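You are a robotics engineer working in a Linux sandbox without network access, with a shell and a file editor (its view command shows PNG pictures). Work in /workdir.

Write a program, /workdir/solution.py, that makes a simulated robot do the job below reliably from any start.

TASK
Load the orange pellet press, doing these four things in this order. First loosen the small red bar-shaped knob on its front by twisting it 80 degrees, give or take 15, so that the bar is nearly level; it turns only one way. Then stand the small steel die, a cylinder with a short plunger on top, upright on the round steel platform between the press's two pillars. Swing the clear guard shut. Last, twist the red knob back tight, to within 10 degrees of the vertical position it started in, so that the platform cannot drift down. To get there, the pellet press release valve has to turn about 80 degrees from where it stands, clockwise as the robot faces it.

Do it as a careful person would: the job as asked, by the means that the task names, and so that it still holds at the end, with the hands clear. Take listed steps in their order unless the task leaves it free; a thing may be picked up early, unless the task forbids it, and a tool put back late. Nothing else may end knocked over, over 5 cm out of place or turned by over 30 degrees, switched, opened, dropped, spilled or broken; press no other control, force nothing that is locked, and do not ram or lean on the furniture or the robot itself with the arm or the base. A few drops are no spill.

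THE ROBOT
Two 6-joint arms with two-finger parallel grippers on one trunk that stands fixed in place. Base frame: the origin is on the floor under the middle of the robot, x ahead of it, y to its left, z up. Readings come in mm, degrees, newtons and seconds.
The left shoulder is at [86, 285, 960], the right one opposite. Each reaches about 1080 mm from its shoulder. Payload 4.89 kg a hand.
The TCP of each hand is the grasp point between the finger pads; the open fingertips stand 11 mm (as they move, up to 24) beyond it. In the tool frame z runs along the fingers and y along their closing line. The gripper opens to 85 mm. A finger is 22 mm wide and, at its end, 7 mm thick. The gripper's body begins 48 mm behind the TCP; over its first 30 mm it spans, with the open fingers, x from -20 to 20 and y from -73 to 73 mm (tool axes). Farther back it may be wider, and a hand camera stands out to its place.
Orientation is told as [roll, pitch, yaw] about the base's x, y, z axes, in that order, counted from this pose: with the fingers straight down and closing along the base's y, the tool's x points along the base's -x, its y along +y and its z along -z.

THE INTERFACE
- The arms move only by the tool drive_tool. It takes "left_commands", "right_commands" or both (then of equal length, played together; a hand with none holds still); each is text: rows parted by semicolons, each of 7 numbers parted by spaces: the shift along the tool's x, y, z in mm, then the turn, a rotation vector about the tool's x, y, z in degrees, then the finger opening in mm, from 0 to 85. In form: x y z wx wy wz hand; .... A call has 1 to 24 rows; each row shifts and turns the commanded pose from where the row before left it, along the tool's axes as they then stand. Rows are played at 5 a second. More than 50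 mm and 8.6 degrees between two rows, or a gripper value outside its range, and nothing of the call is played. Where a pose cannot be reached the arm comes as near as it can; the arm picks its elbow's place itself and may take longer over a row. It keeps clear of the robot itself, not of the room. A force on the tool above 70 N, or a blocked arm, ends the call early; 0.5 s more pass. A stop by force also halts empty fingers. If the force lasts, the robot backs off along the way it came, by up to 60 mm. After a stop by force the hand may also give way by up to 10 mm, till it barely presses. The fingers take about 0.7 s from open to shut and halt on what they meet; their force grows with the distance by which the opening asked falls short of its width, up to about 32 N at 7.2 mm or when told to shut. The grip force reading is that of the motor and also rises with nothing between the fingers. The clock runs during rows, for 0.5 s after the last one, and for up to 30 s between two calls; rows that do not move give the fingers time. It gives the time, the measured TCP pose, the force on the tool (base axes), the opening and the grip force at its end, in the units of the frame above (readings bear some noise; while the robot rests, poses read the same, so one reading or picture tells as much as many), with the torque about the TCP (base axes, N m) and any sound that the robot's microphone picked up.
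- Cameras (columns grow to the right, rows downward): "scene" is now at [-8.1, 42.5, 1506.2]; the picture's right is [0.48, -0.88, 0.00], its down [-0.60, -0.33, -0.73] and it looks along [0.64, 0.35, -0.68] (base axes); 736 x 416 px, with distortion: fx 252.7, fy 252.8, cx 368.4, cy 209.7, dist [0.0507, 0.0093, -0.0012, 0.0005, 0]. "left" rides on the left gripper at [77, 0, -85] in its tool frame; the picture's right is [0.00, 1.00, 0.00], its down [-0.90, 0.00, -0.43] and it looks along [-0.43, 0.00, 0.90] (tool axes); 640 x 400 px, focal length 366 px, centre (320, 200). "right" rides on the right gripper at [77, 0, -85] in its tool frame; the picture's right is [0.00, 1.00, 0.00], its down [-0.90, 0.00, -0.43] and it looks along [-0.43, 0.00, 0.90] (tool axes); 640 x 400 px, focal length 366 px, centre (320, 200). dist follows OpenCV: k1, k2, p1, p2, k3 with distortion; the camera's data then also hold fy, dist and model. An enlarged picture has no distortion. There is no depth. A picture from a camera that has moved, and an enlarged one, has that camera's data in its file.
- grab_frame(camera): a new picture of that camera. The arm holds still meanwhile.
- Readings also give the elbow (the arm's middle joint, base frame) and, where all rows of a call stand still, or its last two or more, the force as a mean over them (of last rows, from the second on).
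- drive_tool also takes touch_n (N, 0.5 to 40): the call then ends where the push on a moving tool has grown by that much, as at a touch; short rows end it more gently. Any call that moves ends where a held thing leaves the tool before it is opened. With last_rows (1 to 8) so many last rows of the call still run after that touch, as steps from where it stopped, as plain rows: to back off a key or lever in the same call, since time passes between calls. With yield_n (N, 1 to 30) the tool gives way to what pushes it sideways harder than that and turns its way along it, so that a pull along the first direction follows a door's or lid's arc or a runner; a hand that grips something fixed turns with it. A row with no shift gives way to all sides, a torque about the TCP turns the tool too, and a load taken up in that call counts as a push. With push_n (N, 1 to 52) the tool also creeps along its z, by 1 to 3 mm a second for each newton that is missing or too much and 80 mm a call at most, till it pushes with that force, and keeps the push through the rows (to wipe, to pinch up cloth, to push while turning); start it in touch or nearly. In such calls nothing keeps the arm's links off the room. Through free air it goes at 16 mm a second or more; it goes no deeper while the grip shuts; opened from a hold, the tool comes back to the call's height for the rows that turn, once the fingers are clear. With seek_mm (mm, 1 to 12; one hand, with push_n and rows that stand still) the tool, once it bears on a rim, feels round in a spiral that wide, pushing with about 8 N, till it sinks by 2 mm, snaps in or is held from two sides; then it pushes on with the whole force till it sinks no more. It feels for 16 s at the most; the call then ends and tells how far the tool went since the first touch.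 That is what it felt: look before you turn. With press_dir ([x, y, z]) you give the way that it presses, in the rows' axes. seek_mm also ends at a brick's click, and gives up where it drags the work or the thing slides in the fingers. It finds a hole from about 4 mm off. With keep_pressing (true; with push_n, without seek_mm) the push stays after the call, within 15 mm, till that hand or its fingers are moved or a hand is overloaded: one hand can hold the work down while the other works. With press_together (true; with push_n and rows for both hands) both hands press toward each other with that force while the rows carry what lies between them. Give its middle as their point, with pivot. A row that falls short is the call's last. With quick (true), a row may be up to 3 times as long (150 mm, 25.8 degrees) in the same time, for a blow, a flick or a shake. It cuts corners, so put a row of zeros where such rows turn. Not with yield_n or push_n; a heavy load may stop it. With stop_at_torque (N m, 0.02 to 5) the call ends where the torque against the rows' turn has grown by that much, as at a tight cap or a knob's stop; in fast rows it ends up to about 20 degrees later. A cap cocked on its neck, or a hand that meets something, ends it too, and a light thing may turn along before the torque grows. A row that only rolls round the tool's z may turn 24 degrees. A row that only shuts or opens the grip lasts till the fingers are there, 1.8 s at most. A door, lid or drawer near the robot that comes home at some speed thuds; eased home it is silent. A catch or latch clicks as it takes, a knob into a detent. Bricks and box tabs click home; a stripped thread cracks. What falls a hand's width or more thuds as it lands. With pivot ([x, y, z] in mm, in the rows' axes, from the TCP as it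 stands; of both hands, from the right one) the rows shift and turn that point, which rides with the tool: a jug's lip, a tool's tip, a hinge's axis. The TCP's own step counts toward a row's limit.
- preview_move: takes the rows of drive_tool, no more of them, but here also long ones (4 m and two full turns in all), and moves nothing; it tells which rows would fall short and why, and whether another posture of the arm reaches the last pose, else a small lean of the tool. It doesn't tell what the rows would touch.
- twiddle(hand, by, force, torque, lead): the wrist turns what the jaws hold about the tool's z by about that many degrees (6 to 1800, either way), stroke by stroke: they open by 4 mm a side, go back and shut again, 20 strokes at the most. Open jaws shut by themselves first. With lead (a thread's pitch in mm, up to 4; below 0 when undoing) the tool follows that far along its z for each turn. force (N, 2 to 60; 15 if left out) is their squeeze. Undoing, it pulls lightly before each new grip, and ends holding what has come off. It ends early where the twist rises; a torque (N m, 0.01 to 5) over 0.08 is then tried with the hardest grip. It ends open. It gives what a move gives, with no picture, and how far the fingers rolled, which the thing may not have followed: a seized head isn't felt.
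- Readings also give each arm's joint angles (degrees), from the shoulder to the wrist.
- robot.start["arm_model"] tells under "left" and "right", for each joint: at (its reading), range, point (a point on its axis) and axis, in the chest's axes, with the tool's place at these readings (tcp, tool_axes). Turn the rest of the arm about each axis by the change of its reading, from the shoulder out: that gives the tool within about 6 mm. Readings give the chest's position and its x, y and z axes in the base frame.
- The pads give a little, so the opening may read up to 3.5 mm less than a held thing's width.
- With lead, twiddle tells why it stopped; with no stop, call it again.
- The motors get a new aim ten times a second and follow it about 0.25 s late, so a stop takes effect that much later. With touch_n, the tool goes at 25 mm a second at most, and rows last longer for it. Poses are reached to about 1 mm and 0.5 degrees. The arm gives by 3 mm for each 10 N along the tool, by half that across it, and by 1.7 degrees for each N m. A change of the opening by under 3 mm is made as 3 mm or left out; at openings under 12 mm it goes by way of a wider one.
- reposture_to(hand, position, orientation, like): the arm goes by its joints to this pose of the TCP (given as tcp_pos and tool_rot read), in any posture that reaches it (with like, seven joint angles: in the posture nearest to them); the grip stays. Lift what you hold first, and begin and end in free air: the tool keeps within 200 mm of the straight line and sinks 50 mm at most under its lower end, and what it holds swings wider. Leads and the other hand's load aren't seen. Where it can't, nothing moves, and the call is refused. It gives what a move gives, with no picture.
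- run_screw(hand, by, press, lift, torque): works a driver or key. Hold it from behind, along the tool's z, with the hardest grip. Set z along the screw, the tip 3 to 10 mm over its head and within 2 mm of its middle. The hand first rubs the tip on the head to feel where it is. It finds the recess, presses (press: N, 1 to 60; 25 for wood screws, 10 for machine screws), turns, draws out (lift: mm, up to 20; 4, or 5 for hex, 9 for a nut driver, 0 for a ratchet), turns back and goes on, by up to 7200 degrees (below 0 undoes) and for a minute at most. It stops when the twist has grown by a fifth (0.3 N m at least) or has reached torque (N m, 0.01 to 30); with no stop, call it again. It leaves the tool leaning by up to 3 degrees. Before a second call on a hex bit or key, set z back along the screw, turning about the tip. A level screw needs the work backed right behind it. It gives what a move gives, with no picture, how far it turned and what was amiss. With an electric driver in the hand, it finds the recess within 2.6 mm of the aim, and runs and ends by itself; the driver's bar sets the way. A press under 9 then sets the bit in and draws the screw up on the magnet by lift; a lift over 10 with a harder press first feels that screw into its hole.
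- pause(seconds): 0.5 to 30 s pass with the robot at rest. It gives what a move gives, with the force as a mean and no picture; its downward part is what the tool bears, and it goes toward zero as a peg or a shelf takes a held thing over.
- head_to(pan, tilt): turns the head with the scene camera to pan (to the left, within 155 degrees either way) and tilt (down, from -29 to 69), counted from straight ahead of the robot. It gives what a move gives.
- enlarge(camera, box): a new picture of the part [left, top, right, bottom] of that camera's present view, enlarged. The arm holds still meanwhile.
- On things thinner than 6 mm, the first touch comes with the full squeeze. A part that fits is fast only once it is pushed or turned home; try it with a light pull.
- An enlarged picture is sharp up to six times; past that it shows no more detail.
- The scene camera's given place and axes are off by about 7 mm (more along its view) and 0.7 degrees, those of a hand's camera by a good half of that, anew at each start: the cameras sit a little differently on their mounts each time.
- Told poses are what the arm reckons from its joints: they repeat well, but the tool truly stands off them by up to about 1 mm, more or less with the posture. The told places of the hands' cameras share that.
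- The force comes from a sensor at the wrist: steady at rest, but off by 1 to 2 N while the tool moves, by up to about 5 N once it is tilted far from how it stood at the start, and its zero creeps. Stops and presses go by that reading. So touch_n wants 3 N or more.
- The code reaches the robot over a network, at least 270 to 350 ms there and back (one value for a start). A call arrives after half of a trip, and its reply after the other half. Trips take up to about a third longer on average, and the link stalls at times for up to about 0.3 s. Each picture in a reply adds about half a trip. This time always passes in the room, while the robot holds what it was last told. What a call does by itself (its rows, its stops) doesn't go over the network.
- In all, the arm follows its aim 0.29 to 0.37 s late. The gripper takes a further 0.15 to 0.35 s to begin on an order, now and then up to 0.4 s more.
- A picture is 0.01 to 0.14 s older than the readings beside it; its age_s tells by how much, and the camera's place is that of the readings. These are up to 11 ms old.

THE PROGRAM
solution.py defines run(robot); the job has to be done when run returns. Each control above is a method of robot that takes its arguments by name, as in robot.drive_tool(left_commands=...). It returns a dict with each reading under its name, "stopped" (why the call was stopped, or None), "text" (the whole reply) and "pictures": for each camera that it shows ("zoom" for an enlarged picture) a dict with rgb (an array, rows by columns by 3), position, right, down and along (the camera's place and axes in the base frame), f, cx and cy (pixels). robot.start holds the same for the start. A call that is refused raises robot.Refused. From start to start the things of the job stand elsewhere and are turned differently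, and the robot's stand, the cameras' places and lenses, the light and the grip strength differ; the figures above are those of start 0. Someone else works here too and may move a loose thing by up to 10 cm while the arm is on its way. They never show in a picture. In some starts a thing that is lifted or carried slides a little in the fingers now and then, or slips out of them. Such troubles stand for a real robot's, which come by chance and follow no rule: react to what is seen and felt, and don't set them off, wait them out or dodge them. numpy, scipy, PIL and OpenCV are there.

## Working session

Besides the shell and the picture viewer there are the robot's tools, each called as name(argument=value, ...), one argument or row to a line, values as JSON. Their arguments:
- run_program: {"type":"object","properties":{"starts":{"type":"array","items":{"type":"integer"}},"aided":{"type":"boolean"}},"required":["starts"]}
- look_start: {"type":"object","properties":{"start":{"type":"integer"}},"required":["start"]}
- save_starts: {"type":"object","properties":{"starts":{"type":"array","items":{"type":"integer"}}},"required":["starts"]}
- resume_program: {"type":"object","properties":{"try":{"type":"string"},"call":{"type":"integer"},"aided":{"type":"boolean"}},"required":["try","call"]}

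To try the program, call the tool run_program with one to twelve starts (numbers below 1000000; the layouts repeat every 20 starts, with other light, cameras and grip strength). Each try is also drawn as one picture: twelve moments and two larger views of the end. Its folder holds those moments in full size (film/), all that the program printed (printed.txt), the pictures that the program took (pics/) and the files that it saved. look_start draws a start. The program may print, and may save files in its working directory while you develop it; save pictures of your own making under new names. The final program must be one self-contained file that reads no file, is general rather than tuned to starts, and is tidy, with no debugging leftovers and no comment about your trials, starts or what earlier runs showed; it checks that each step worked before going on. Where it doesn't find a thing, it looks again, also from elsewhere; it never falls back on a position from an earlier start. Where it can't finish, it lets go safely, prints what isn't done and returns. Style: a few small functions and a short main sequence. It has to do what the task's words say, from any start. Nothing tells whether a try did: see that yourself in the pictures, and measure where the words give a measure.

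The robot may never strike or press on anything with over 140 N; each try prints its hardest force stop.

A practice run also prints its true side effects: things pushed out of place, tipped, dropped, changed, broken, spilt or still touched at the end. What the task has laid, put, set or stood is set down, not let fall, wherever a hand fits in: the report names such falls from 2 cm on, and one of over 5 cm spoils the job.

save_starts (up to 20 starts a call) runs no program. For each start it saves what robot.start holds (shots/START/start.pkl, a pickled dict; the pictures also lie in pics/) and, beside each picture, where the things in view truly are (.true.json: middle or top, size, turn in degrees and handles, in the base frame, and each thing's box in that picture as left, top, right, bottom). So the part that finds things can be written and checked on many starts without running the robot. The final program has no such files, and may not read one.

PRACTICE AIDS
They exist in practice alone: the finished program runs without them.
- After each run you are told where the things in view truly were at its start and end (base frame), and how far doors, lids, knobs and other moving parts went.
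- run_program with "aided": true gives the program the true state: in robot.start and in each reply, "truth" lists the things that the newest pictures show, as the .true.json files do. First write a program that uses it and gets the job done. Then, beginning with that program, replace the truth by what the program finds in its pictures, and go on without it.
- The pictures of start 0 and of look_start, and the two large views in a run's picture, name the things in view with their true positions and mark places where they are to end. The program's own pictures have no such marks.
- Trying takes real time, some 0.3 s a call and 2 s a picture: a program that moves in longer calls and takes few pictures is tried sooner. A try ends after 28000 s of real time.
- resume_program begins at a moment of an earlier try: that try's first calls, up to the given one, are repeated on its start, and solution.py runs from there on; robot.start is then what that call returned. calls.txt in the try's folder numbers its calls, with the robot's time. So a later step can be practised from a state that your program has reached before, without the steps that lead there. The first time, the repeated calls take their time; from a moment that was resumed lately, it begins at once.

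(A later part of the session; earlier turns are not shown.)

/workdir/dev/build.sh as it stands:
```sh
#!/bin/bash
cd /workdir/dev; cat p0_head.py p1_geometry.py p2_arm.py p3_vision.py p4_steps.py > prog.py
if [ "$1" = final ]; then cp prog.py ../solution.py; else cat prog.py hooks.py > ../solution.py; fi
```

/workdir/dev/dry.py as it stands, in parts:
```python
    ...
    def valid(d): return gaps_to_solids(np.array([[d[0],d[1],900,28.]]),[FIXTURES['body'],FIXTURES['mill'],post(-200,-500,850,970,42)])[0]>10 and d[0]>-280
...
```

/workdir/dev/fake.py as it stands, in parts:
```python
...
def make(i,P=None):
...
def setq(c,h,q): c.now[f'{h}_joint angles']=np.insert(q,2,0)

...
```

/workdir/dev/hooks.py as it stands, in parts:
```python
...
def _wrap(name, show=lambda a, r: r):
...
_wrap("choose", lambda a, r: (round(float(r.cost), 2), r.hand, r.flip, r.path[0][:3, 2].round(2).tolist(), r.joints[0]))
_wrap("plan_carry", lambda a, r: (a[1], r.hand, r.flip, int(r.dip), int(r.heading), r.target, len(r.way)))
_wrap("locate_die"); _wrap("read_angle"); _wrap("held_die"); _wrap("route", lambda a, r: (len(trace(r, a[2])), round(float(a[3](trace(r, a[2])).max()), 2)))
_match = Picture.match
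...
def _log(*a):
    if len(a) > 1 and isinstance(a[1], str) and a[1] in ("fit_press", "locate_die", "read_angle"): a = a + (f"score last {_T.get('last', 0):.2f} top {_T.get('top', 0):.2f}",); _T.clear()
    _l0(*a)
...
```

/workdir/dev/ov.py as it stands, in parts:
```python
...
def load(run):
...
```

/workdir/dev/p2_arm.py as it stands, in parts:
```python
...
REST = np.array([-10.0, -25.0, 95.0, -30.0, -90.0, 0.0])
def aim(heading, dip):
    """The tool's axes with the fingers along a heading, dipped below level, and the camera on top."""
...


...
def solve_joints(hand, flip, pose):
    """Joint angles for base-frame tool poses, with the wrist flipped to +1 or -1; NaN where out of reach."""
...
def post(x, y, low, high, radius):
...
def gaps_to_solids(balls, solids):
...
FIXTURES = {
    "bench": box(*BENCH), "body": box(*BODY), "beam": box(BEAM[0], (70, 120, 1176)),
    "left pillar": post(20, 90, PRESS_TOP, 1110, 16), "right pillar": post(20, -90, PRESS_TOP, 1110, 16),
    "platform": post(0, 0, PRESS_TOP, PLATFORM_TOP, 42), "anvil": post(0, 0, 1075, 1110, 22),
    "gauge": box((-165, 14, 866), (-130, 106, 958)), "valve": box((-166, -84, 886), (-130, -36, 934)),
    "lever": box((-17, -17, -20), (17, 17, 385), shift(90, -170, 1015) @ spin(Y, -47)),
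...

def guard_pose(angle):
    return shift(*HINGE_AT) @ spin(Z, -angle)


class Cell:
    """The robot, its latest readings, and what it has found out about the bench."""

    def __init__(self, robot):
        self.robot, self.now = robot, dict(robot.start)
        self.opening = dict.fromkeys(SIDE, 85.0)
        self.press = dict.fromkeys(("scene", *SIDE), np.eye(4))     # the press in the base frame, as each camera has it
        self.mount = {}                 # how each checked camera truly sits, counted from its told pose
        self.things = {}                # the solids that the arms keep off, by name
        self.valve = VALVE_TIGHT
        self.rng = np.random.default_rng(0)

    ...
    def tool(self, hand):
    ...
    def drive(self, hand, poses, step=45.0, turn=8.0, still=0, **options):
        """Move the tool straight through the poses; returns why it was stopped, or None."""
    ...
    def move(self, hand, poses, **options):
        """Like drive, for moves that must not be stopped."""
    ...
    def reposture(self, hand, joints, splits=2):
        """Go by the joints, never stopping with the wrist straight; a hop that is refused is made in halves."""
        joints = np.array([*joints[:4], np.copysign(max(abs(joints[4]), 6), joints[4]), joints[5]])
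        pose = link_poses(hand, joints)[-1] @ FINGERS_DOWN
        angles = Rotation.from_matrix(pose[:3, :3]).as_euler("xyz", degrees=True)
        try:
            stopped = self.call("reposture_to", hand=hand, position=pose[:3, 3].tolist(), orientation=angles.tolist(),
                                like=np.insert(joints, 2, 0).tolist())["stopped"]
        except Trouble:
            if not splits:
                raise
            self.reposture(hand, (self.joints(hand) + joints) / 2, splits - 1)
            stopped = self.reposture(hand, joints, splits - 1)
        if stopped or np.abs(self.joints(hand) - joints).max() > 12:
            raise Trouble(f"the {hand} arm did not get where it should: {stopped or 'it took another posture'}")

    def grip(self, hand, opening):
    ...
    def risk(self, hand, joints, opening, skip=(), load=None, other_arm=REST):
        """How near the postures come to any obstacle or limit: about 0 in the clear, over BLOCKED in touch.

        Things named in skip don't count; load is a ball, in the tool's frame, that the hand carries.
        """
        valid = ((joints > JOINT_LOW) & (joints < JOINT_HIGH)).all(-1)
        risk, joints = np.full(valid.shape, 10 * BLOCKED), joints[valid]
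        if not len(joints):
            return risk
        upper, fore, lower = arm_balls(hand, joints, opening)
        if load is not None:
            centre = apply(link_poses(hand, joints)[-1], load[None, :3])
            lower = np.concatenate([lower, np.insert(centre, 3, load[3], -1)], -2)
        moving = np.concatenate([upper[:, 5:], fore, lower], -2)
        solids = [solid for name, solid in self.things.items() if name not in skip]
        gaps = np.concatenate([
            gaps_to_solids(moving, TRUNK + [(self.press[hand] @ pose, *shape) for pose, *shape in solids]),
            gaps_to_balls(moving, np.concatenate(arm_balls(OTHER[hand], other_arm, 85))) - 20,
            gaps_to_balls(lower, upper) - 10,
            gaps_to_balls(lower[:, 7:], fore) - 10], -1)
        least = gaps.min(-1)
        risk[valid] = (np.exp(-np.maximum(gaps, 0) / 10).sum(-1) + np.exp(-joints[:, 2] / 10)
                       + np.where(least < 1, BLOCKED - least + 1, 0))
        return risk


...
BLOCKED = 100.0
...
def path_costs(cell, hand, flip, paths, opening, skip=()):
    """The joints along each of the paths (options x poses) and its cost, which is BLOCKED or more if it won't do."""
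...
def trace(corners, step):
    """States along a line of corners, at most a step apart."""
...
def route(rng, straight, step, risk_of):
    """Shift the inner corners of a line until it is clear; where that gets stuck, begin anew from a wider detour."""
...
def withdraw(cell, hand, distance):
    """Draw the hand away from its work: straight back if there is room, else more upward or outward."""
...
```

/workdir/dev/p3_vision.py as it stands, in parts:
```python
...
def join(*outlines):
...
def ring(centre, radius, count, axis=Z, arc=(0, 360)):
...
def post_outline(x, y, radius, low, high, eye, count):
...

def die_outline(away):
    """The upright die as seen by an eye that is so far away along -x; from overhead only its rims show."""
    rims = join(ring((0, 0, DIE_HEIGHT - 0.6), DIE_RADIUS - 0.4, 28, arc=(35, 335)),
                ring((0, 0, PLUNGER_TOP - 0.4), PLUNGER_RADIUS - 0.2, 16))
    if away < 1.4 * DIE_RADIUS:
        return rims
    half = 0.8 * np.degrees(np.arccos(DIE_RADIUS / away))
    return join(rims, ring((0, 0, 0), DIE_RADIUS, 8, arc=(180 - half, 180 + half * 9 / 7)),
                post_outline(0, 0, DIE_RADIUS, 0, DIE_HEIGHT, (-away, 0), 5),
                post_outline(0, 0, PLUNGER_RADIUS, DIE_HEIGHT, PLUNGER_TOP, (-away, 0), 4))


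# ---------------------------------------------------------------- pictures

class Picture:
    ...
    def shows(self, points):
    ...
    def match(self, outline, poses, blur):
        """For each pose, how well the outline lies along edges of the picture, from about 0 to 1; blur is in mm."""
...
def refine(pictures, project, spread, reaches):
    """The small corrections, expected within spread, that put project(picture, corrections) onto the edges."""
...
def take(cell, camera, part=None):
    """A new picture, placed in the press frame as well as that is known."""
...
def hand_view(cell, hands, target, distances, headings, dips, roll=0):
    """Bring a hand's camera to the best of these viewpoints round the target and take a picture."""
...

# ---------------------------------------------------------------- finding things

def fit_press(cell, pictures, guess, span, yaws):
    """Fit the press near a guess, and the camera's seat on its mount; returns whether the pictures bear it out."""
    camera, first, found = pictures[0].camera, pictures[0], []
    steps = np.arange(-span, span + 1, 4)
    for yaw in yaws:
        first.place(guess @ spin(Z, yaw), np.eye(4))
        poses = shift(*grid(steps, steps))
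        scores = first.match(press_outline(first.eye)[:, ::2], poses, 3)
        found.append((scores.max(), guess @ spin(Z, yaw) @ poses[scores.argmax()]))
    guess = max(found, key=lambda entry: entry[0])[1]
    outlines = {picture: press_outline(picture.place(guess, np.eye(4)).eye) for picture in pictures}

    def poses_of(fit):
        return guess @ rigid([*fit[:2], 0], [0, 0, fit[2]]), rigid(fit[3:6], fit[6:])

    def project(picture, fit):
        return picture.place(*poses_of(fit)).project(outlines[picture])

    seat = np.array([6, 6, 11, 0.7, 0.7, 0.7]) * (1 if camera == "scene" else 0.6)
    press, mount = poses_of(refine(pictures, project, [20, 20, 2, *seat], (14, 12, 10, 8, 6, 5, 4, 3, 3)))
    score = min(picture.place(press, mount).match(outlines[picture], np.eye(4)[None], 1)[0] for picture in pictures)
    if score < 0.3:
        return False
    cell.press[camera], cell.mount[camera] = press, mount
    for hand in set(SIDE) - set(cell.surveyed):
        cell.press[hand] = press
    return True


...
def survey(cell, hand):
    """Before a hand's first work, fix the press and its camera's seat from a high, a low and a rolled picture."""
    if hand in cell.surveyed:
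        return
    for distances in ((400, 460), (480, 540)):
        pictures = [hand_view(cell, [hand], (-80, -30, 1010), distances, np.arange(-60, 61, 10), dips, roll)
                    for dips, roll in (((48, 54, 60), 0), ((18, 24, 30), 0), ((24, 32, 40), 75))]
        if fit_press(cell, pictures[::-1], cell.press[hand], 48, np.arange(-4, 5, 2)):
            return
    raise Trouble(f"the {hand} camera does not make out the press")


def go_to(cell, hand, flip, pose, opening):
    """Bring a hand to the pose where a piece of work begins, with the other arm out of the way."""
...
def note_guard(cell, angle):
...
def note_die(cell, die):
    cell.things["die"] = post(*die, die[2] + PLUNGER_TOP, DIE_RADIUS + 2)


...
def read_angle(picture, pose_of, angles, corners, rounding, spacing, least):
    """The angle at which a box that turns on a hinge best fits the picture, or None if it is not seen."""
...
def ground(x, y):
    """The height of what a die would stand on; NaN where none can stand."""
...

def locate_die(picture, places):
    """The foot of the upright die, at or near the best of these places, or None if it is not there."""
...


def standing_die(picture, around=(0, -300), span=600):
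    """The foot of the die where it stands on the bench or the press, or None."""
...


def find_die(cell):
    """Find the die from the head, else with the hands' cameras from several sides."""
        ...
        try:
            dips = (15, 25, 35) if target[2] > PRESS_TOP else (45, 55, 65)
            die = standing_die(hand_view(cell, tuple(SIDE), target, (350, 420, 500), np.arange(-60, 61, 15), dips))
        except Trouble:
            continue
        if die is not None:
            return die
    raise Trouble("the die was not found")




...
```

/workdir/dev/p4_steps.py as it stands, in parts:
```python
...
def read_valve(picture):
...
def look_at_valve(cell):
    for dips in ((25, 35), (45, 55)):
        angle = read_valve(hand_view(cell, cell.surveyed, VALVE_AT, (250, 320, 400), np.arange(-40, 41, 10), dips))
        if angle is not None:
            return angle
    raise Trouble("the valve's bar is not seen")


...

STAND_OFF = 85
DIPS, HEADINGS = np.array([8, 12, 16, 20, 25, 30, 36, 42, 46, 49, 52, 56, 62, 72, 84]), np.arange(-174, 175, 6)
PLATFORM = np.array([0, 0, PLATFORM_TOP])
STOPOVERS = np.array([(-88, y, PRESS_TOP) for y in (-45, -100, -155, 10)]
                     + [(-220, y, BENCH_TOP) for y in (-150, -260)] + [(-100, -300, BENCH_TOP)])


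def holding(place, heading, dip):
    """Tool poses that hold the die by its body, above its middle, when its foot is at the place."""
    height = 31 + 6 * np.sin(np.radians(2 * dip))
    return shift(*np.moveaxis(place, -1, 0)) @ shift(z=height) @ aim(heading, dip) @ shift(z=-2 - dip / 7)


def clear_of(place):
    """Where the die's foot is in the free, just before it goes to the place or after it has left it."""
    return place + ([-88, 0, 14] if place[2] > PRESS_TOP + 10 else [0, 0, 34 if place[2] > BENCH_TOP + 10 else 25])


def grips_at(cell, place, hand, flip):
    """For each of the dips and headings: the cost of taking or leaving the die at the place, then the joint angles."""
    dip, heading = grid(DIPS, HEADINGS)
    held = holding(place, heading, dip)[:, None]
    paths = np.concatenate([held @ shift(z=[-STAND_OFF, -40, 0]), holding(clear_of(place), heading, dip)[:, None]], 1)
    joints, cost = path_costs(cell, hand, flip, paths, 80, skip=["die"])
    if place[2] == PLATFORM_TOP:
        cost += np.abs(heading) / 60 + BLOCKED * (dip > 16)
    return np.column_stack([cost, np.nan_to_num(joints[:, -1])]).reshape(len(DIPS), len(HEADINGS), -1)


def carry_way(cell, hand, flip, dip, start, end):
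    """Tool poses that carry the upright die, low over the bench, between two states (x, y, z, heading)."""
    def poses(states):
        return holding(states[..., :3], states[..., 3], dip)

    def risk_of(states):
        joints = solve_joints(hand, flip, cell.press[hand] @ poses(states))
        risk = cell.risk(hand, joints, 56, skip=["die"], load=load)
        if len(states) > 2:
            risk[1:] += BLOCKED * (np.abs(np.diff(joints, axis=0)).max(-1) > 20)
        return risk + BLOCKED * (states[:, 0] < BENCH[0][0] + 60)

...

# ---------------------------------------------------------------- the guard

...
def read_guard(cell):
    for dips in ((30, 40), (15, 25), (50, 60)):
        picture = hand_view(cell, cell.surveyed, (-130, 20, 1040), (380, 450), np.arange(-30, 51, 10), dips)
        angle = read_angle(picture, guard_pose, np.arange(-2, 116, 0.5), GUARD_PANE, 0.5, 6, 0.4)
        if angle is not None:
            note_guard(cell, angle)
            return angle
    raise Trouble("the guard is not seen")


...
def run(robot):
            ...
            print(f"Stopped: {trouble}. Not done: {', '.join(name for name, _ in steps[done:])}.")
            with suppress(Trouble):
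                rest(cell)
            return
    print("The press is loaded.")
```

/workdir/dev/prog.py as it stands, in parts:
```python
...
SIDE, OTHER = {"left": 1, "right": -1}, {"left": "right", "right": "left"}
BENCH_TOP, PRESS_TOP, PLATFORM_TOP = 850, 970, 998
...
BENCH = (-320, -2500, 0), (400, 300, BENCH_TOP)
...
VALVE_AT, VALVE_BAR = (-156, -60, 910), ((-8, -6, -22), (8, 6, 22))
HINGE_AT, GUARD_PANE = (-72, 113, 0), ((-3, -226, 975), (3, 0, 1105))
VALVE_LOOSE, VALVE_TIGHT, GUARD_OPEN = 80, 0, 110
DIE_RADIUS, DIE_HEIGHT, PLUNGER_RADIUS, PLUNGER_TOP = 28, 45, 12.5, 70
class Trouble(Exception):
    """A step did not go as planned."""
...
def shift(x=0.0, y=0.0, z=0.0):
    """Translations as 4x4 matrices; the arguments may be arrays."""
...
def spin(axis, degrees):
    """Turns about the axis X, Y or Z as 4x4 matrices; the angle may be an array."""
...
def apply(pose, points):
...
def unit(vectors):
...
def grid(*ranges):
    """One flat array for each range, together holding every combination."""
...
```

View /tmp/show.png

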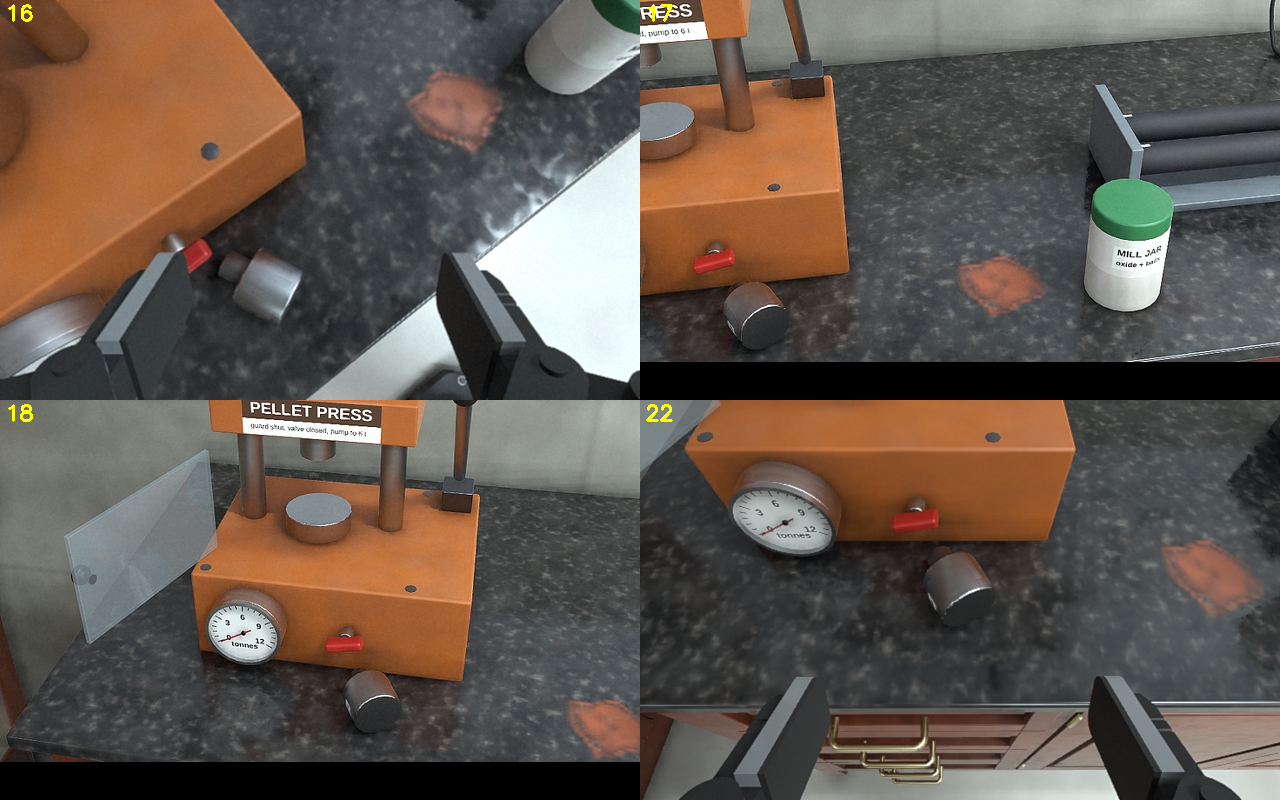

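```bash
cd /workdir/dev; export OMP_NUM_THREADS=1; mkdir -p v1; cp p?_*.py dry.py hooks.py v1/; python - <<'E'
# ---- arm
s=open('p2_arm.py').read()
s=s.replace('''def guard_pose(angle):
    return shift(*HINGE_AT) @ spin(Z, -angle)
''','''def guard_pose(angle):
    return shift(*HINGE_AT) @ spin(Z, -angle)


def die_pose(states):
    """The frame of the die's foot. A state is the place under its middle, where it leans to, and how far."""
    x, y, z, heading, tilt = np.moveaxis(states, -1, 0)
    middle = DIE_HEIGHT / 2 * np.cos(np.radians(tilt)) + DIE_RADIUS * np.sin(np.radians(tilt))
    return shift(x, y, z + middle) @ spin(Z, heading) @ spin(Y, tilt) @ shift(z=-DIE_HEIGHT / 2)
''')
s=s.replace('''        self.valve = VALVE_TIGHT
''','''        self.refused = {hand: [] for hand in SIDE}                  # postures that the robot would not take
        self.valve = VALVE_TIGHT
''')
s=s.replace('''        if stopped or np.abs(self.joints(hand) - joints).max() > 12:
''','''        if stopped or np.abs(self.joints(hand) - joints).max() > 12:
            self.refused[hand].append(joints)
''')
s=s.replace('''        risk, joints = np.full(valid.shape''','''        for refused in self.refused[hand]:
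            valid &= np.abs(joints - refused).max(-1) > 12
        risk, joints = np.full(valid.shape''')
s=s.replace('''        risk[valid] = (np.exp(-np.maximum(gaps, 0) / 10).sum(-1) + np.exp(-joints[:, 2] / 10)
                       + np.where(least < 1, BLOCKED - least + 1, 0))
''','''        strained = np.exp(-joints[:, 2] / 10) + np.exp(np.minimum(-joints[:, 1] - 52, 20) / 7)
        risk[valid] = (np.exp(-np.maximum(gaps, 0) / 10).sum(-1) + strained
                       + np.where(least < 1, BLOCKED - least + 1, 0))
''')
open('p2_arm.py','w').write(s)

# ---- vision
s=open('p3_vision.py').read()
a=s.index('def die_outline('); b=s.index('# ---------------------------------------------------------------- pictures')
s=s[:a]+'''def die_outline(eye):
    """The edges of the die that it does not itself hide from the eye."""
    parts = (DIE_RADIUS, 0, DIE_HEIGHT), (PLUNGER_RADIUS, DIE_HEIGHT, PLUNGER_TOP)
    edges = join(ring((0, 0, 0), DIE_RADIUS - 0.2, 22), ring((0, 0, DIE_HEIGHT - 0.4), DIE_RADIUS - 0.3, 32),
                 ring((0, 0, PLUNGER_TOP - 0.3), PLUNGER_RADIUS - 0.2, 16),
                 *(post_outline(0, 0, *part, eye, 6) for part in parts if norm(eye[:2]) > 1.4 * DIE_RADIUS))
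    x, y, z = (edges[0] + unit(eye - edges[0]) * np.arange(2, 70, 2)[:, None, None]).T
    hidden = [(np.hypot(x, y) < radius - 0.7) & (z > low + 0.7) & (z < high - 0.7) for radius, low, high in parts]
    return edges[:, ~np.any(hidden, (0, 2))]


'''+s[b:]
a=s.index('def locate_die('); b=s.index('def find_die(')
s=s[:a]+'''def facing(picture, states):
    """Poses of the die, spun about its axis so that the eye lies toward -x, and the eye in each of them."""
    poses = die_pose(states)
    x, y, z = np.einsum("...ij,...i->j...", poses[..., :3, :3], picture.eye - poses[..., :3, 3])
    return poses @ spin(Z, np.degrees(np.arctan2(-y, -x))), np.stack([-np.hypot(x, y), 0 * y, z], -1)


def fit_die(picture, states, blur):
    """The state of the die, near one of these, that fits the picture best: (score, state)."""
    states = states[picture.shows(states[:, :3] + [0, 0, DIE_HEIGHT])]
    if not len(states):
        return 0, None
    poses, eyes = facing(picture, states)
    views = np.round(np.arctan2(eyes[:, 2] - 22, -eyes[:, 0]) * 6) + 100 * np.round(np.log2(norm(eyes, axis=1)))
    scores = np.zeros(len(states))
    for view in set(views):
        alike = views == view
        scores[alike] = picture.match(die_outline(eyes[alike].mean(0)), poses[alike], blur)
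    state, outline = states[scores.argmax()], die_outline(eyes[scores.argmax()])
    reach = max(2, 2.3 * blur * picture.focal / norm(state[:3] - picture.eye))

    def project(_, fit):
        return picture.project(apply(facing(picture, state + [*fit, 0])[0], outline))

    state = state + [*refine([picture], project, (4, 4, 4, 8), reach * np.array([1, 1, 0.7, 0.5, 0.4])), 0]
    pose, eye = facing(picture, state)
    return picture.match(die_outline(eye), pose[None], 1.0)[0], state


def sight_die(picture, around=(0, -300), span=600):
    """The state of the die where it stands or lies on the bench or the press, or None."""
    def states(spacing, heading, tilt):
        x, y = grid(*(middle + np.arange(-span, span + 1, spacing) for middle in around[:2]))
        found = np.column_stack(np.broadcast_arrays(x, y, ground(x, y), heading, tilt))
        return found[np.isfinite(found[:, 2])]

    fits = [fit_die(picture, states(2.5, 0, 0), 1.3)]
    if fits[0][0] < 0.5:
        fits += [fit_die(picture, states(4.5, heading, 90), 2.0) for heading in range(-180, 180, 12)]
    score, state = max(fits, key=itemgetter(0))
    if score < 0.43:
        return None
    level = min((BENCH_TOP, PRESS_TOP, PLATFORM_TOP), key=lambda height: abs(height - state[2]))
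    along = picture.pose[:3, 2]
    return np.array([*state[:2] + along[:2] * (level - state[2]) / min(along[2], -0.5), level, *state[3:]])


'''+s[b:]
s=s.replace('standing_die(','sight_die(')
s=s.replace('''    cell.things["die"] = post(*die, die[2] + PLUNGER_TOP, DIE_RADIUS + 2)''','''    cell.things["die"] = post(*die[:3], die[2] + PLUNGER_TOP, PLUNGER_TOP - 20 if die[4] else DIE_RADIUS + 2)''')
s=s.replace('''        pictures = [hand_view(cell, [hand], (-80, -30, 1010), distances, np.arange(-60, 61, 10), dips, roll)
                    for dips, roll in (((48, 54, 60), 0), ((18, 24, 30), 0), ((24, 32, 40), 75))]
        if fit_press(cell, pictures[::-1], cell.press[hand], 48, np.arange(-4, 5, 2)):
            return
''','''        with suppress(Trouble):
            pictures = [hand_view(cell, [hand], (-80, -30, 1010), distances, np.arange(-60, 61, 10), dips, roll)
                        for dips, roll in (((48, 54, 60), 0), ((18, 24, 30), 0), ((24, 32, 40), 75))]
            if fit_press(cell, pictures[::-1], cell.press[hand], 48, np.arange(-4, 5, 2)):
                return
''').replace('for distances in ((400, 460), (480, 540)):','for distances in ((400, 460), (480, 540), (380, 420)):')
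s=s.replace('''        try:
            dips = (15, 25, 35) if target[2] > PRESS_TOP else (45, 55, 65)
            die = sight_die(hand_view(cell, tuple(SIDE), target, (350, 420, 500), np.arange(-60, 61, 15), dips))
        except Trouble:
            continue
        if die is not None:
            return die
''','''        with suppress(Trouble):
            dips = (15, 25, 35) if target[2] > PRESS_TOP else (45, 55, 65)
            die = sight_die(hand_view(cell, tuple(SIDE), target, (350, 420, 500), np.arange(-60, 61, 15), dips))
            if die is not None:
                return die
''')
open('p3_vision.py','w').write(s)

# ---- steps
s=open('p4_steps.py').read()
a=s.index('STAND_OFF = 85'); b=s.index('# ---------------------------------------------------------------- the guard')
s=s[:a]+'''STAND_OFF = 85
HEADINGS = np.arange(-174, 175, 6)
DIPS, ROLLS = grid((8, 12, 16, 20, 25, 30, 36, 42, 46, 49, 52, 56, 62, 72, 84), (0, 180))
# the tool in the die's frame, with the fingers round its body above the middle
GRIPS = shift(z=31 + 6 * np.sin(np.radians(2 * DIPS))) @ aim(0, DIPS) @ spin(Z, ROLLS) @ shift(z=-2 - DIPS / 7)
PLATFORM = np.array([0, 0, PLATFORM_TOP, 0, 0])
STOPOVERS = np.array([(-88, y, PRESS_TOP, 0, 0) for y in (-45, -100, -155, 10)]
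                     + [(x, y, BENCH_TOP, 0, 0) for x, y in ((-220, -150), (-220, -260), (-100, -300))])
Carry = namedtuple("Carry", "hand flip grip heading target way")


def turned(die, headings):
    """The states from which the die can be taken: standing, it is alike from all sides; lying, only from its own."""
    states = np.tile(die, (*np.shape(headings), 1)).astype(float)
    states[..., 3] = die[3] if die[4] else headings
    return states


def clear_of(die):
    """The state in the free, just before the die goes to its place or after it has left it."""
    return die + {PLATFORM_TOP: [-88, 0, 14, 0, 0], PRESS_TOP: [0, 0, 34, 0, 0], BENCH_TOP: [0, 0, 25, 0, 0]}[die[2]]


def grips_at(cell, die, hand, flip):
    """For each of the grips and headings: the cost of taking or leaving the die so, then the joint angles."""
    held, free = ((die_pose(turned(state, HEADINGS)) @ GRIPS[:, None]).reshape(-1, 1, 4, 4)
                  for state in (die, clear_of(die)))
    paths = np.concatenate([held @ shift(z=[-STAND_OFF, -40, 0]), free], 1)
    joints, cost = path_costs(cell, hand, flip, paths, 80, skip=["die"])
    grip, heading = grid(range(len(GRIPS)), HEADINGS)
    cost += ROLLS[grip] / 90
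    if die[2] == PLATFORM_TOP:
        cost += np.abs(heading) / 60 + BLOCKED * ((DIPS > 16) | (ROLLS > 0))[grip]
    return np.column_stack([cost, np.nan_to_num(joints[:, -1])]).reshape(len(GRIPS), len(HEADINGS), -1)


def carry_way(cell, hand, flip, grip, start, end):
    """Tool poses that carry the die between two states, low over the bench and never beyond its edge."""
    def risk_of(states):
        joints = solve_joints(hand, flip, cell.press[hand] @ die_pose(states) @ grip)
        risk = cell.risk(hand, joints, 56, skip=["die"], load=np.append((inv(grip) @ [0, 0, 28, 1])[:3], 36))
        if len(states) > 2:
            risk[1:] += BLOCKED * (np.abs(np.diff(joints, axis=0)).max(-1) > 20)
            risk += np.nan_to_num(states[:, 2] - ground(*states.T[:2])).clip(0) / 500
        outside = (states[:, 0] < min(BENCH[0][0] + 60, start[0])) | (states[:, 4] > start[4] + 1) | (states[:, 4] < -1)
        return risk + BLOCKED * outside

    end = end - [0, 0, 0, 360 * round((end[3] - start[3]) / 360), 0]
    straight = np.linspace(start, end, 30)
    gaps = gaps_to_solids(straight[:, :4] * [1, 1, 0, 0] + [0, 0, 900, 60], [FIXTURES["body"]])
    corners = np.array([start, *[straight[max(0, np.argmax(gaps < 0) - 1)]] * 2, end])
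    corners[1:3, 2] = start[2], end[2]
    step = np.array([20, 20, 20, 5, 5 if start[4] else 1e-3])
    return die_pose(trace(route(cell.rng, corners, step, risk_of), step)) @ grip


def plan_carry(cell, die):
    """Plan the next leg of the die's way: onto the platform if one grip allows it, else to a stopover."""
    arms = list(itertools.product(SIDE, (-1, 1)))
    places = [die, PLATFORM, *(place for place in STOPOVERS if norm(place - die) > 30)]
    if die[4] and die[2] == BENCH_TOP:
        places.append(die * [1, 1, 1, 0, 0])
    grips = np.array([[grips_at(cell, place, *arm) for arm in arms] for place in places], np.float32)
    best = grips[1:, ..., 0].min(-1)
    legs = (best[:, None] + best[None]).min((2, 3)) + 1
    onward = np.append(0, (legs[1:] + np.append(0, legs[1:, 0])).min(1))
    taking, leaving = grips[0, ..., :, None, :], grips[1:, ..., None, :, :]
    swing = np.abs(taking[..., 1:] - leaving[..., 1:]).max(-1) / 100
    totals = taking[..., 0] + leaving[..., 0] + swing ** 3 + onward[:, None, None, None, None]
    for _ in range(12):
        place, arm, grip, *ends = np.unravel_index(totals.argmin(), totals.shape)
        if totals.min() >= BLOCKED:
            break
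        start, end = (turned(clear_of(at), HEADINGS[i]) for at, i in zip((die, places[place + 1]), ends))
        with suppress(Trouble):
            way = carry_way(cell, *arms[arm], GRIPS[grip], start, end)
            return Carry(*arms[arm], GRIPS[grip], start[3], places[place + 1], way)
        totals[:, arm] += 0.5
        totals[place, arm] += 0.5
        totals[place, arm, grip] = BLOCKED
    raise Trouble("no grip takes the die any nearer to the platform")


def is_at(die, state, tolerance=6):
    """Whether the die was seen, and both its ends are near where they would be in that state."""
    ends = np.array([[0, 0, 0], [0, 0, PLUNGER_TOP]])
    return die is not None and norm(apply(die_pose(die), ends) - apply(die_pose(state), ends), axis=1).max() < tolerance


def holds_die(cell, hand):
    return cell.opening[hand] == 0 and abs(cell.now[f"{hand}_grip_width"] - 2 * DIE_RADIUS) < 5


def held_die(cell, hand, grip):
    """Where the foot of the upright die is in the hand, as the camera sees it now."""
    expected = cell.tool(hand) @ inv(grip)
    feet = apply(expected, np.column_stack(grid(np.arange(-16, 17, 2), (-3, 0, 3), np.arange(-20, 13, 2))))
    score, die = fit_die(take(cell, hand), np.pad(feet, ((0, 0), (0, 2))), 1.3)
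    if not holds_die(cell, hand):
        raise Trouble("the die is no longer in the fingers")
    return die[:3] if score > 0.38 else expected[:3, 3]


def pick_up(cell, hand, die, grasp):
    cell.move(hand, [grasp @ shift(z=-55)], step=20)
    cell.move(hand, [grasp], step=5, touch_n=6)
    if not is_at(sight_die(take(cell, hand), die, 20), die, 8):
        raise Trouble("the die is not between the fingers")
    width = cell.grip(hand, 0)
    if not holds_die(cell, hand):
        raise Trouble(f"the fingers shut to {width} mm, not on the die")


def touch_down(cell, hand, depth):
    """Lower the die until it bears on what is under it."""
    if not cell.drive(hand, [shift(z=-depth) @ cell.tool(hand)], step=1.0, touch_n=4):
        raise Trouble("nothing was felt under the die")


def set_down(cell, hand, grip, target):
    """Stand the held die on the target. Under the anvil there is little room, so the platform's rim is felt first."""
    on_platform = target[2] == PLATFORM_TOP
    offset = target[:3] + ([-44, 0, 9] if on_platform else [0, 0, 9]) - held_die(cell, hand, grip)
    cell.move(hand, [shift(z=max(offset[2], 0)) @ cell.tool(hand), shift(*offset) @ cell.tool(hand)], step=12)
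    touch_down(cell, hand, 22)
    if on_platform:
        inward = target[:2] - held_die(cell, hand, grip)[:2]
        raised = shift(z=3.5) @ cell.tool(hand)
        cell.move(hand, [raised], step=2)
        if cell.drive(hand, [shift(*inward) @ raised], step=3, touch_n=8):
            cell.move(hand, [shift(x=-44) @ raised], step=8)
            raise Trouble("the die did not go in under the anvil")
        touch_down(cell, hand, 10)


def move_die(cell, die):
    """One leg of the die's way. Returns where the die is then seen, or None if the hand's camera has lost it."""
    note_die(cell, die)
    plan = plan_carry(cell, die)
    hand = plan.hand
    go_to(cell, hand, plan.flip, die_pose(turned(die, plan.heading)) @ plan.grip @ shift(z=-STAND_OFF), 80)
    seen = sight_die(take(cell, hand), die, 140)
    if not is_at(seen, die):
        return seen
    try:
        pick_up(cell, hand, seen, die_pose(turned(seen, plan.heading)) @ plan.grip)
        cell.move(hand, [shift(z=3) @ cell.tool(hand), *plan.way], step=22, turn=6)
        set_down(cell, hand, plan.grip, plan.target)
        note_die(cell, plan.target)
    except Trouble as trouble:
        print(f"Looking for the die again: {trouble}")
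        if holds_die(cell, hand):
            cell.drive(hand, [shift(z=-190) @ cell.tool(hand)], step=3, touch_n=4)
    cell.grip(hand, 80)
    here = cell.tool(hand)[:3, 3]
    withdraw(cell, hand, STAND_OFF)
    return sight_die(take(cell, hand), here, 160)


def load_die(cell):
    die = find_die(cell)
    for _ in range(14):
        try:
            die = move_die(cell, die)
        except Trouble as trouble:
            print(f"Trying the die again: {trouble}")
            die = None
        if is_at(die, PLATFORM, 7):
            note_die(cell, die)
            return
        if die is None:
            cell.things.pop("die", None)
            die = find_die(cell)
    raise Trouble("the die does not get onto the platform")


'''+s[b:]
s=s.replace('''    for dips in ((25, 35), (45, 55)):
        angle = read_valve(hand_view(cell, cell.surveyed, VALVE_AT, (250, 320, 400), np.arange(-40, 41, 10), dips))
        if angle is not None:
            return angle
''','''    for dips in ((25, 35), (45, 55), (15, 20)):
        with suppress(Trouble):
            angle = read_valve(hand_view(cell, cell.surveyed, VALVE_AT, (250, 320, 400), np.arange(-40, 41, 10), dips))
            if angle is not None:
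                return angle
''')
s=s.replace('''        picture = hand_view(cell, cell.surveyed, (-130, 20, 1040), (380, 450), np.arange(-30, 51, 10), dips)
        angle = read_angle(picture, guard_pose, np.arange(-2, 116, 0.5), GUARD_PANE, 0.5, 6, 0.4)
        if angle is not None:
            note_guard(cell, angle)
            return angle
''','''        with suppress(Trouble):
            picture = hand_view(cell, cell.surveyed, (-130, 20, 1040), (380, 450), np.arange(-30, 51, 10), dips)
            angle = read_angle(picture, guard_pose, np.arange(-2, 116, 0.5), GUARD_PANE, 0.5, 6, 0.4)
            if angle is not None:
                note_guard(cell, angle)
                return angle
''')
open('p4_steps.py','w').write(s)

s=open('hooks.py').read()
s=s.replace('r.flip, int(r.dip), int(r.heading)','r.flip, (lambda k: (int(DIPS[k]), int(ROLLS[k])))(np.abs(GRIPS - r.grip).sum((1, 2)).argmin()), int(r.heading)')
s=s.replace('_wrap("locate_die");','_wrap("sight_die");').replace('("fit_press", "locate_die", "read_angle")','("fit_press", "sight_die", "held_die", "read_angle")')
open('hooks.py','w').write(s)
E
./build.sh; cat > t_die.py <<'E'
import sys,os,glob,time
from ov import *
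import prog
_f=prog.fit_die; sc=[]
def f(*a): r=_f(*a); sc.append(r[0]); return r
prog.fit_die=f
for run in sys.argv[1:]:
    run=os.path.basename(run); P=load(run); out=[]
    for k,p in enumerate(P[:26]):
        w=p.info['where']; sc.clear(); t0=time.time()
        if not ({'find_die','move_die','pick_up','held_die'}&set(w)) or 'survey' in w: continue
        n=p.info['now']
        if 'held_die' in w:
            c=Cell.__new__(Cell); c.now=n; c.press={p.camera:p.info['press']}; c.opening={p.camera:0}; T=c.tool(p.camera); dip=-np.degrees(np.arcsin(T[2,2])); g=GRIPS[(np.abs(DIPS-dip)+ROLLS).argmin()]
            prog.take=lambda *a:p
            try: d=held_die(c,p.camera,g); out.append(f"{k}H {(d-(T@inv(g))[:3,3]).round().astype(int).tolist()} {sc[0]:.2f}")
            except Trouble: pass
            continue
        if p.camera=='scene' or 'find_die' in w: d=sight_die(p)
        else: c=apply(inv(p.info['press']),np.array([n[p.camera+'_tcp_pos']]))[0]; d=sight_die(p,c,180)
        t=f"{k}{p.camera[0]} {None if d is None else (d if d[4] else d[:2]).round().astype(int).tolist()} {sc[0]:.2f}"+(f" lying {max(sc[1:]):.2f} {time.time()-t0:.0f}s" if len(sc)>1 else '')
        out.append(t)
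    print(run,'; '.join(out),flush=True)
E
python t_die.py ../runs/018* ../runs/017_start20[4678]
```

```text
018_start210 2s [61, -434] 0.71; 7s [61, -434] 0.70; 11r [64, -432] 0.79; 12r [64, -431] 0.73; 13r [28, -347] 0.73; 14r [28, -347] 0.79; 15r [28, -347] 0.73; 16r [-211, -101, 850, 29, 90] 0.24 lying 0.61 2s; 17s [-213, -104, 850, 27, 90] 0.29 lying 0.58 9s; 18s [-213, -102, 850, 26, 90] 0.20 lying 0.55 8s; 19s None 0.23 lying 0.41 6s; 20r None 0.24 lying 0.38 7s; 21r None 0.20 lying 0.31 6s; 22l [-211, -102, 850, 27, 90] 0.25 lying 0.56 4s; 23l [-209, -102, 850, 26, 90] 0.31 lying 0.51 8s; 24l [-212, -101, 850, 26, 90] 0.25 lying 0.59 3s
018_start211 2s [26, -341] 0.68; 7s [26, -341] 0.67; 11r [26, -341] 0.73; 12r [25, -341] 0.69; 13H [1, 1, -4] 0.77; 14r [-88, -45] 0.63; 15l [-90, -46] 0.76; 16l [-90, -46] 0.72; 17H [2, -1, -1] 0.71; 18H [3, -1, -1] 0.58; 19l [-1, 0] 0.53
018_start212 2s [-68, -404] 0.78; 7s [-68, -404] 0.78; 8l [-70, -407] 0.74; 9l [-71, -407] 0.79; 10H [2, -1, -2] 0.77; 11l [-89, -100] 0.74; 12l [-88, -100] 0.75; 13l [-88, -100] 0.72; 14H [1, -1, 0] 0.72; 15H [2, -1, 0] 0.63; 16l [1, 0] 0.59
018_start213 2s [55, -279] 0.69; 10s [55, -279] 0.69; 11r [121, -307] 0.76; 12r [122, -306] 0.81; 13r [121, -306] 0.71; 14H [-1, 0, -5] 0.73; 15r [-88, -46] 0.81; 16l [-90, -47] 0.73; 17l [-90, -47] 0.75; 18H [3, 0, -3] 0.72; 19H [3, 0, -3] 0.71; 20l [0, 0] 0.58
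018_start225 2s [97, -276] 0.65; 7s [97, -276] 0.67; 11r [99, -273] 0.69; 12r [99, -273] 0.84; 13H [2, 0, -9] 0.79; 14r [-89, 10] 0.57; 15l [-87, 9] 0.65; 16l [-88, 9] 0.78; 17l [-87, 9] 0.65; 18l [-87, 9] 0.68; 19l [-87, 9] 0.78; 20H [3, 0, -2] 0.69; 21H [3, 0, -3] 0.63; 22l [-1, 0] 0.60
018_start241 2s [-73, -468] 0.76; 7s [-73, -468] 0.78; 8l [-76, -473] 0.79; 9l [-76, -472] 0.73; 10H [-2, -1, -3] 0.70; 11l [-87, -100] 0.72; 12l [-87, -100] 0.79; 13l [-87, -101] 0.77; 14H [1, -1, -2] 0.73; 15H [2, -1, -2] 0.64; 16l [-1, 0] 0.62
017_start204 2s [37, -454] 0.75; 7s [37, -454] 0.75; 10r [41, -450] 0.77; 11r [41, -450] 0.75; 12H [0, 3, 3] 0.72; 13r [-88, -100] 0.69; 14l [-75, -17] 0.58; 15l [-76, -18] 0.70; 16l [-76, -18] 0.77; 17H [3, 0, 2] 0.61; 18H [3, 0, 2] 0.67; 19l [-1, 0] 0.55
017_start206 2s [-56, -344] 0.78; 6s [-56, -344] 0.78; 7l [-53, -340] 0.78; 8l [-53, -340] 0.73; 9H [0, 1, 0] 0.74; 10l [-88, -100] 0.71; 11l [-88, -101] 0.72; 12l [-89, -100] 0.71; 13H [3, 0, 0] 0.66; 14H [3, 0, 0] 0.66; 15l [-1, 0] 0.61
017_start207 2s [17, -262] 0.72; 6s [17, -262] 0.72; 9r [-34, -252] 0.67; 10r [-33, -253] 0.69; 11r [-34, -253] 0.77; 12H [0, 3, 1] 0.66; 13r [-90, -157] 0.66; 14l [-90, -155] 0.77; 15l [-90, -155] 0.77; 16H [3, 0, 0] 0.68; 17H [3, 0, 0] 0.66; 18l [-3, 0] 0.58
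017_start208 2s [-111, -373] 0.71; 6s [-111, -374] 0.71; 7l [-110, -376] 0.74; 8l [-110, -375] 0.63; 9H [-1, 0, 2] 0.61; 10l [-88, -100] 0.73; 11l [-89, -100] 0.72; 12l [-89, -100] 0.75; 13H [2, 0, 1] 0.70; 14H [4, 0, 1] 0.67; 15l [-2, 0] 0.53
```

```bash
cd /workdir/dev; export OMP_NUM_THREADS=1; python - <<'E'
s=open('p3_vision.py').read()
s=s.replace('''    fits = [fit_die(picture, states(2.5, 0, 0), 1.3)]
    if fits[0][0] < 0.5:
        fits += [fit_die(picture, states(4.5, heading, 90), 2.0) for heading in range(-180, 180, 12)]
    score, state = max(fits, key=itemgetter(0))
    if score < 0.43:
        return None
''','''    score, state = fit_die(picture, states(2.5, 0, 0), 1.3)
    if score < SURE:
        score, state = max((fit_die(picture, states(4.5, heading, 90), 2.0) for heading in range(-180, 180, 12)),
                           key=itemgetter(0))
    if score < SURE:
        return None
''').replace('''# ---------------------------------------------------------------- finding things

''','''# ---------------------------------------------------------------- finding things

SURE = 0.45                             # an outline that matches this well is the thing itself


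''').replace('if score < 0.3:','if score < 0.35:')
open('p3_vision.py','w').write(s)
s=open('p4_steps.py').read()
s=s.replace('if score > 0.38 else','if score > SURE else')
open('p4_steps.py','w').write(s)
E
./build.sh; cat > t_lie.py <<'E'
from fake import *
def valid(d):
    b=apply(die_pose(d),np.array([[0,0,10],[0,0,35],[0,0,60.]])); b=np.column_stack([b,[29,29,15]])
    return gaps_to_solids(b,[FIXTURES[k] for k in('body','mill','gauge','valve')]+[post(-200,-500,850,970,42)]).min()>0 and d[0]>-290
for i in map(int,sys.argv[1:]):
    c,d0=make(i); rng=np.random.default_rng(i); bad=[]; good=[]; n=0; t=time.time()
    for h in SIDE: setq(c,h,REST)
    while n<8:
        d=np.array([rng.uniform(-280,-20),rng.uniform(-330,0),850,rng.uniform(-180,180),90])
        if not valid(d): continue
        n+=1; note_die(c,d)
        try: r=plan_carry(c,d); k=np.abs(GRIPS-r.grip).sum((1,2)).argmin(); good.append((int(DIPS[k]),int(ROLLS[k]),int(r.target[2]),len(r.way)))
        except Trouble: bad.append((d[[0,1,3]].round().tolist(),round(min(grips_at(c,d,h,f)[...,0].min() for h in SIDE for f in (1,-1)))))
    print(i,len(bad),bad,'good',good,round(time.time()-t),flush=True)
E
(timeout 500 python t_lie.py 0 1 2 > /tmp/a.txt &  timeout 500 python t_lie.py 10 9 4 > /tmp/b.txt; wait); cat /tmp/a.txt /tmp/b.txt
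```

```text
0 3 [([-57.0, -319.0, 83.0], 143), ([-187.0, -141.0, -64.0], 132), ([-49.0, -255.0, 44.0], 1000)] good [(52, 0, 970, 61), (46, 0, 850, 28), (8, 180, 970, 30), (20, 0, 970, 42), (16, 0, 998, 30)] 70
1 3 [([-162.0, -286.0, -35.0], 122), ([-146.0, -292.0, 44.0], 118), ([-270.0, -156.0, -15.0], 112)] good [(12, 0, 970, 36), (42, 0, 970, 33), (16, 0, 970, 46), (30, 0, 970, 45), (8, 0, 970, 38)] 61
2 1 [([-228.0, -38.0, 65.0], 120)] good [(36, 0, 970, 35), (16, 0, 998, 32), (16, 0, 998, 34), (42, 0, 970, 36), (36, 0, 970, 64), (52, 0, 970, 62), (16, 0, 998, 39)] 85
10 2 [([-31.0, -261.0, 118.0], 126), ([-37.0, -282.0, 88.0], 161)] good [(42, 0, 970, 38), (46, 0, 970, 35), (36, 0, 970, 35), (42, 0, 970, 43), (16, 0, 998, 33), (16, 0, 998, 35)] 59
9 4 [([-202.0, -86.0, -79.0], 118), ([-184.0, -130.0, -8.0], 1000), ([-221.0, -206.0, 44.0], 1000), ([-236.0, -77.0, 62.0], 108)] good [(56, 0, 850, 42), (52, 0, 850, 32), (42, 0, 850, 28), (25, 0, 970, 49)] 29
4 3 [([-72.0, -272.0, 134.0], 108), ([-129.0, -242.0, 155.0], 113), ([-224.0, -101.0, 97.0], 114)] good [(30, 0, 970, 36), (16, 0, 998, 37), (20, 0, 970, 35), (52, 0, 850, 26), (8, 180, 970, 31)] 53
```

```bash
cd /workdir/dev; export OMP_NUM_THREADS=1; python - <<'E'
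s=open('p4_steps.py').read()
s=s.replace('grid((8, 12, 16, 20, 25, 30, 36,','grid((-60, -45, -30, -15, 0, 8, 12, 16, 20, 25, 30, 36,').replace('shift(z=-2 - DIPS / 7)','shift(z=-2 - abs(DIPS) / 7)')
s=s.replace('''Carry = namedtuple(''','''LYING_STOPOVERS = np.array([(*place, BENCH_TOP, heading, 90) for place in ((-220, -270), (-90, -340))
                            for heading in (-130, 180, 130)])
Carry = namedtuple(''')
a=s.index('def grips_at('); b=s.index('def carry_way(')
s=s[:a]+'''def grips_at(cell, die, hand, flip):
    """For each of the grips and headings: the cost of taking or leaving the die so, then the joint angles."""
    headings = HEADINGS[:1] if die[4] else HEADINGS
    held, free = ((die_pose(turned(state, headings)) @ GRIPS[:, None]).reshape(-1, 1, 4, 4)
                  for state in (die, clear_of(die)))
    paths = np.concatenate([held @ shift(z=[-STAND_OFF, -40, 0]), free], 1)
    joints, cost = path_costs(cell, hand, flip, paths, 80, skip=["die"])
    grip, heading = grid(range(len(GRIPS)), headings)
    cost += ROLLS[grip] / 90 + BLOCKED * (DIPS[grip] + die[4] < 5)
    if die[2] == PLATFORM_TOP:
        cost += np.abs(heading) / 60 + BLOCKED * ((DIPS > 16) | (ROLLS > 0))[grip]
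    table = np.column_stack([cost, np.nan_to_num(joints[:, -1])]).reshape(len(GRIPS), len(headings), 7)
    return np.broadcast_to(table, (len(GRIPS), len(HEADINGS), 7))


'''+s[b:]
s=s.replace('''        outside = (states[:, 0] < min(BENCH[0][0] + 60, start[0])) | (states[:, 4] > start[4] + 1) | (states[:, 4] < -1)
        return risk + BLOCKED * outside
''','''        return risk + BLOCKED * (states[:, 0] < min(BENCH[0][0] + 60, start[0]))
''').replace('5 if start[4] else 1e-3','5 if start[4] > end[4] else 1e-3')
s=s.replace('''    if die[4] and die[2] == BENCH_TOP:
        places.append(die * [1, 1, 1, 0, 0])
''','''    if die[4]:
        places += [die * [1, 1, 1, 0, 0], *(place for place in LYING_STOPOVERS if norm(place - die) > 30)]
''')
a=s.index('def held_die('); b=s.index('def pick_up(')
s=s[:a]+'''def held_die(cell, hand, grip, target):
    """The place under the held die, which is turned as for the target, as the camera sees it now."""
    expected = cell.tool(hand) @ inv(grip)
    slid = np.column_stack(grid(np.arange(-16, 17, 2), (-3, 0, 3), np.arange(-20, 13, 2)))
    foot = die_pose(target)[:3, 3] - target[:3]
    states = np.column_stack([apply(expected, slid) - foot, np.tile(target[3:], (len(slid), 1))])
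    score, die = fit_die(take(cell, hand), states, 1.3)
    if not holds_die(cell, hand):
        raise Trouble("the die is no longer in the fingers")
    return die[:3] if score > SURE else expected[:3, 3] - foot


'''+s[b:]
s=s.replace('held_die(cell, hand, grip)','held_die(cell, hand, grip, target)').replace('"""Stand the held die on the target.','"""Put the held die on the target.')
open('p4_steps.py','w').write(s)
E
./build.sh; (timeout 560 python t_lie.py 0 1 2 > /tmp/a.txt &  timeout 560 python t_lie.py 10 9 4 > /tmp/b.txt; wait); cat /tmp/a.txt /tmp/b.txt
```

```text
0 1 [([-187.0, -141.0, -64.0], 109)] good [(52, 0, 970, 62), (46, 0, 850, 28), (-30, 0, 850, 16), (8, 180, 970, 38), (20, 0, 970, 66), (16, 0, 998, 30), (-30, 0, 850, 23)] 75
1 0 [] good [(0, 0, 850, 34), (0, 0, 850, 23), (42, 0, 970, 38), (16, 0, 970, 49), (30, 0, 970, 56), (0, 0, 850, 24), (0, 0, 850, 27), (0, 0, 850, 11)] 81
2 0 [] good [(36, 0, 970, 35), (16, 0, 998, 32), (16, 0, 998, 34), (42, 0, 970, 36), (36, 0, 970, 74), (-45, 0, 850, 21), (52, 0, 970, 58), (16, 0, 998, 39)] 96
10 1 [([-31.0, -261.0, 118.0], 108)] good [(42, 0, 970, 40), (-30, 0, 850, 16), (46, 0, 970, 45), (36, 0, 970, 45), (42, 0, 970, 43), (16, 0, 998, 38), (16, 0, 998, 41)] 62
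9 2 [([-202.0, -86.0, -79.0], 118), ([-184.0, -130.0, -8.0], 2)] good [(56, 0, 850, 38), (30, 0, 850, 12), (36, 0, 850, 20), (-15, 0, 850, 21), (20, 0, 850, 14), (-15, 0, 850, 20)] 32
4 1 [([-129.0, -242.0, 155.0], 113)] good [(30, 0, 970, 36), (0, 180, 850, 15), (16, 0, 998, 36), (-45, 0, 850, 14), (20, 0, 970, 34), (52, 0, 850, 26), (0, 0, 850, 35)] 60
```

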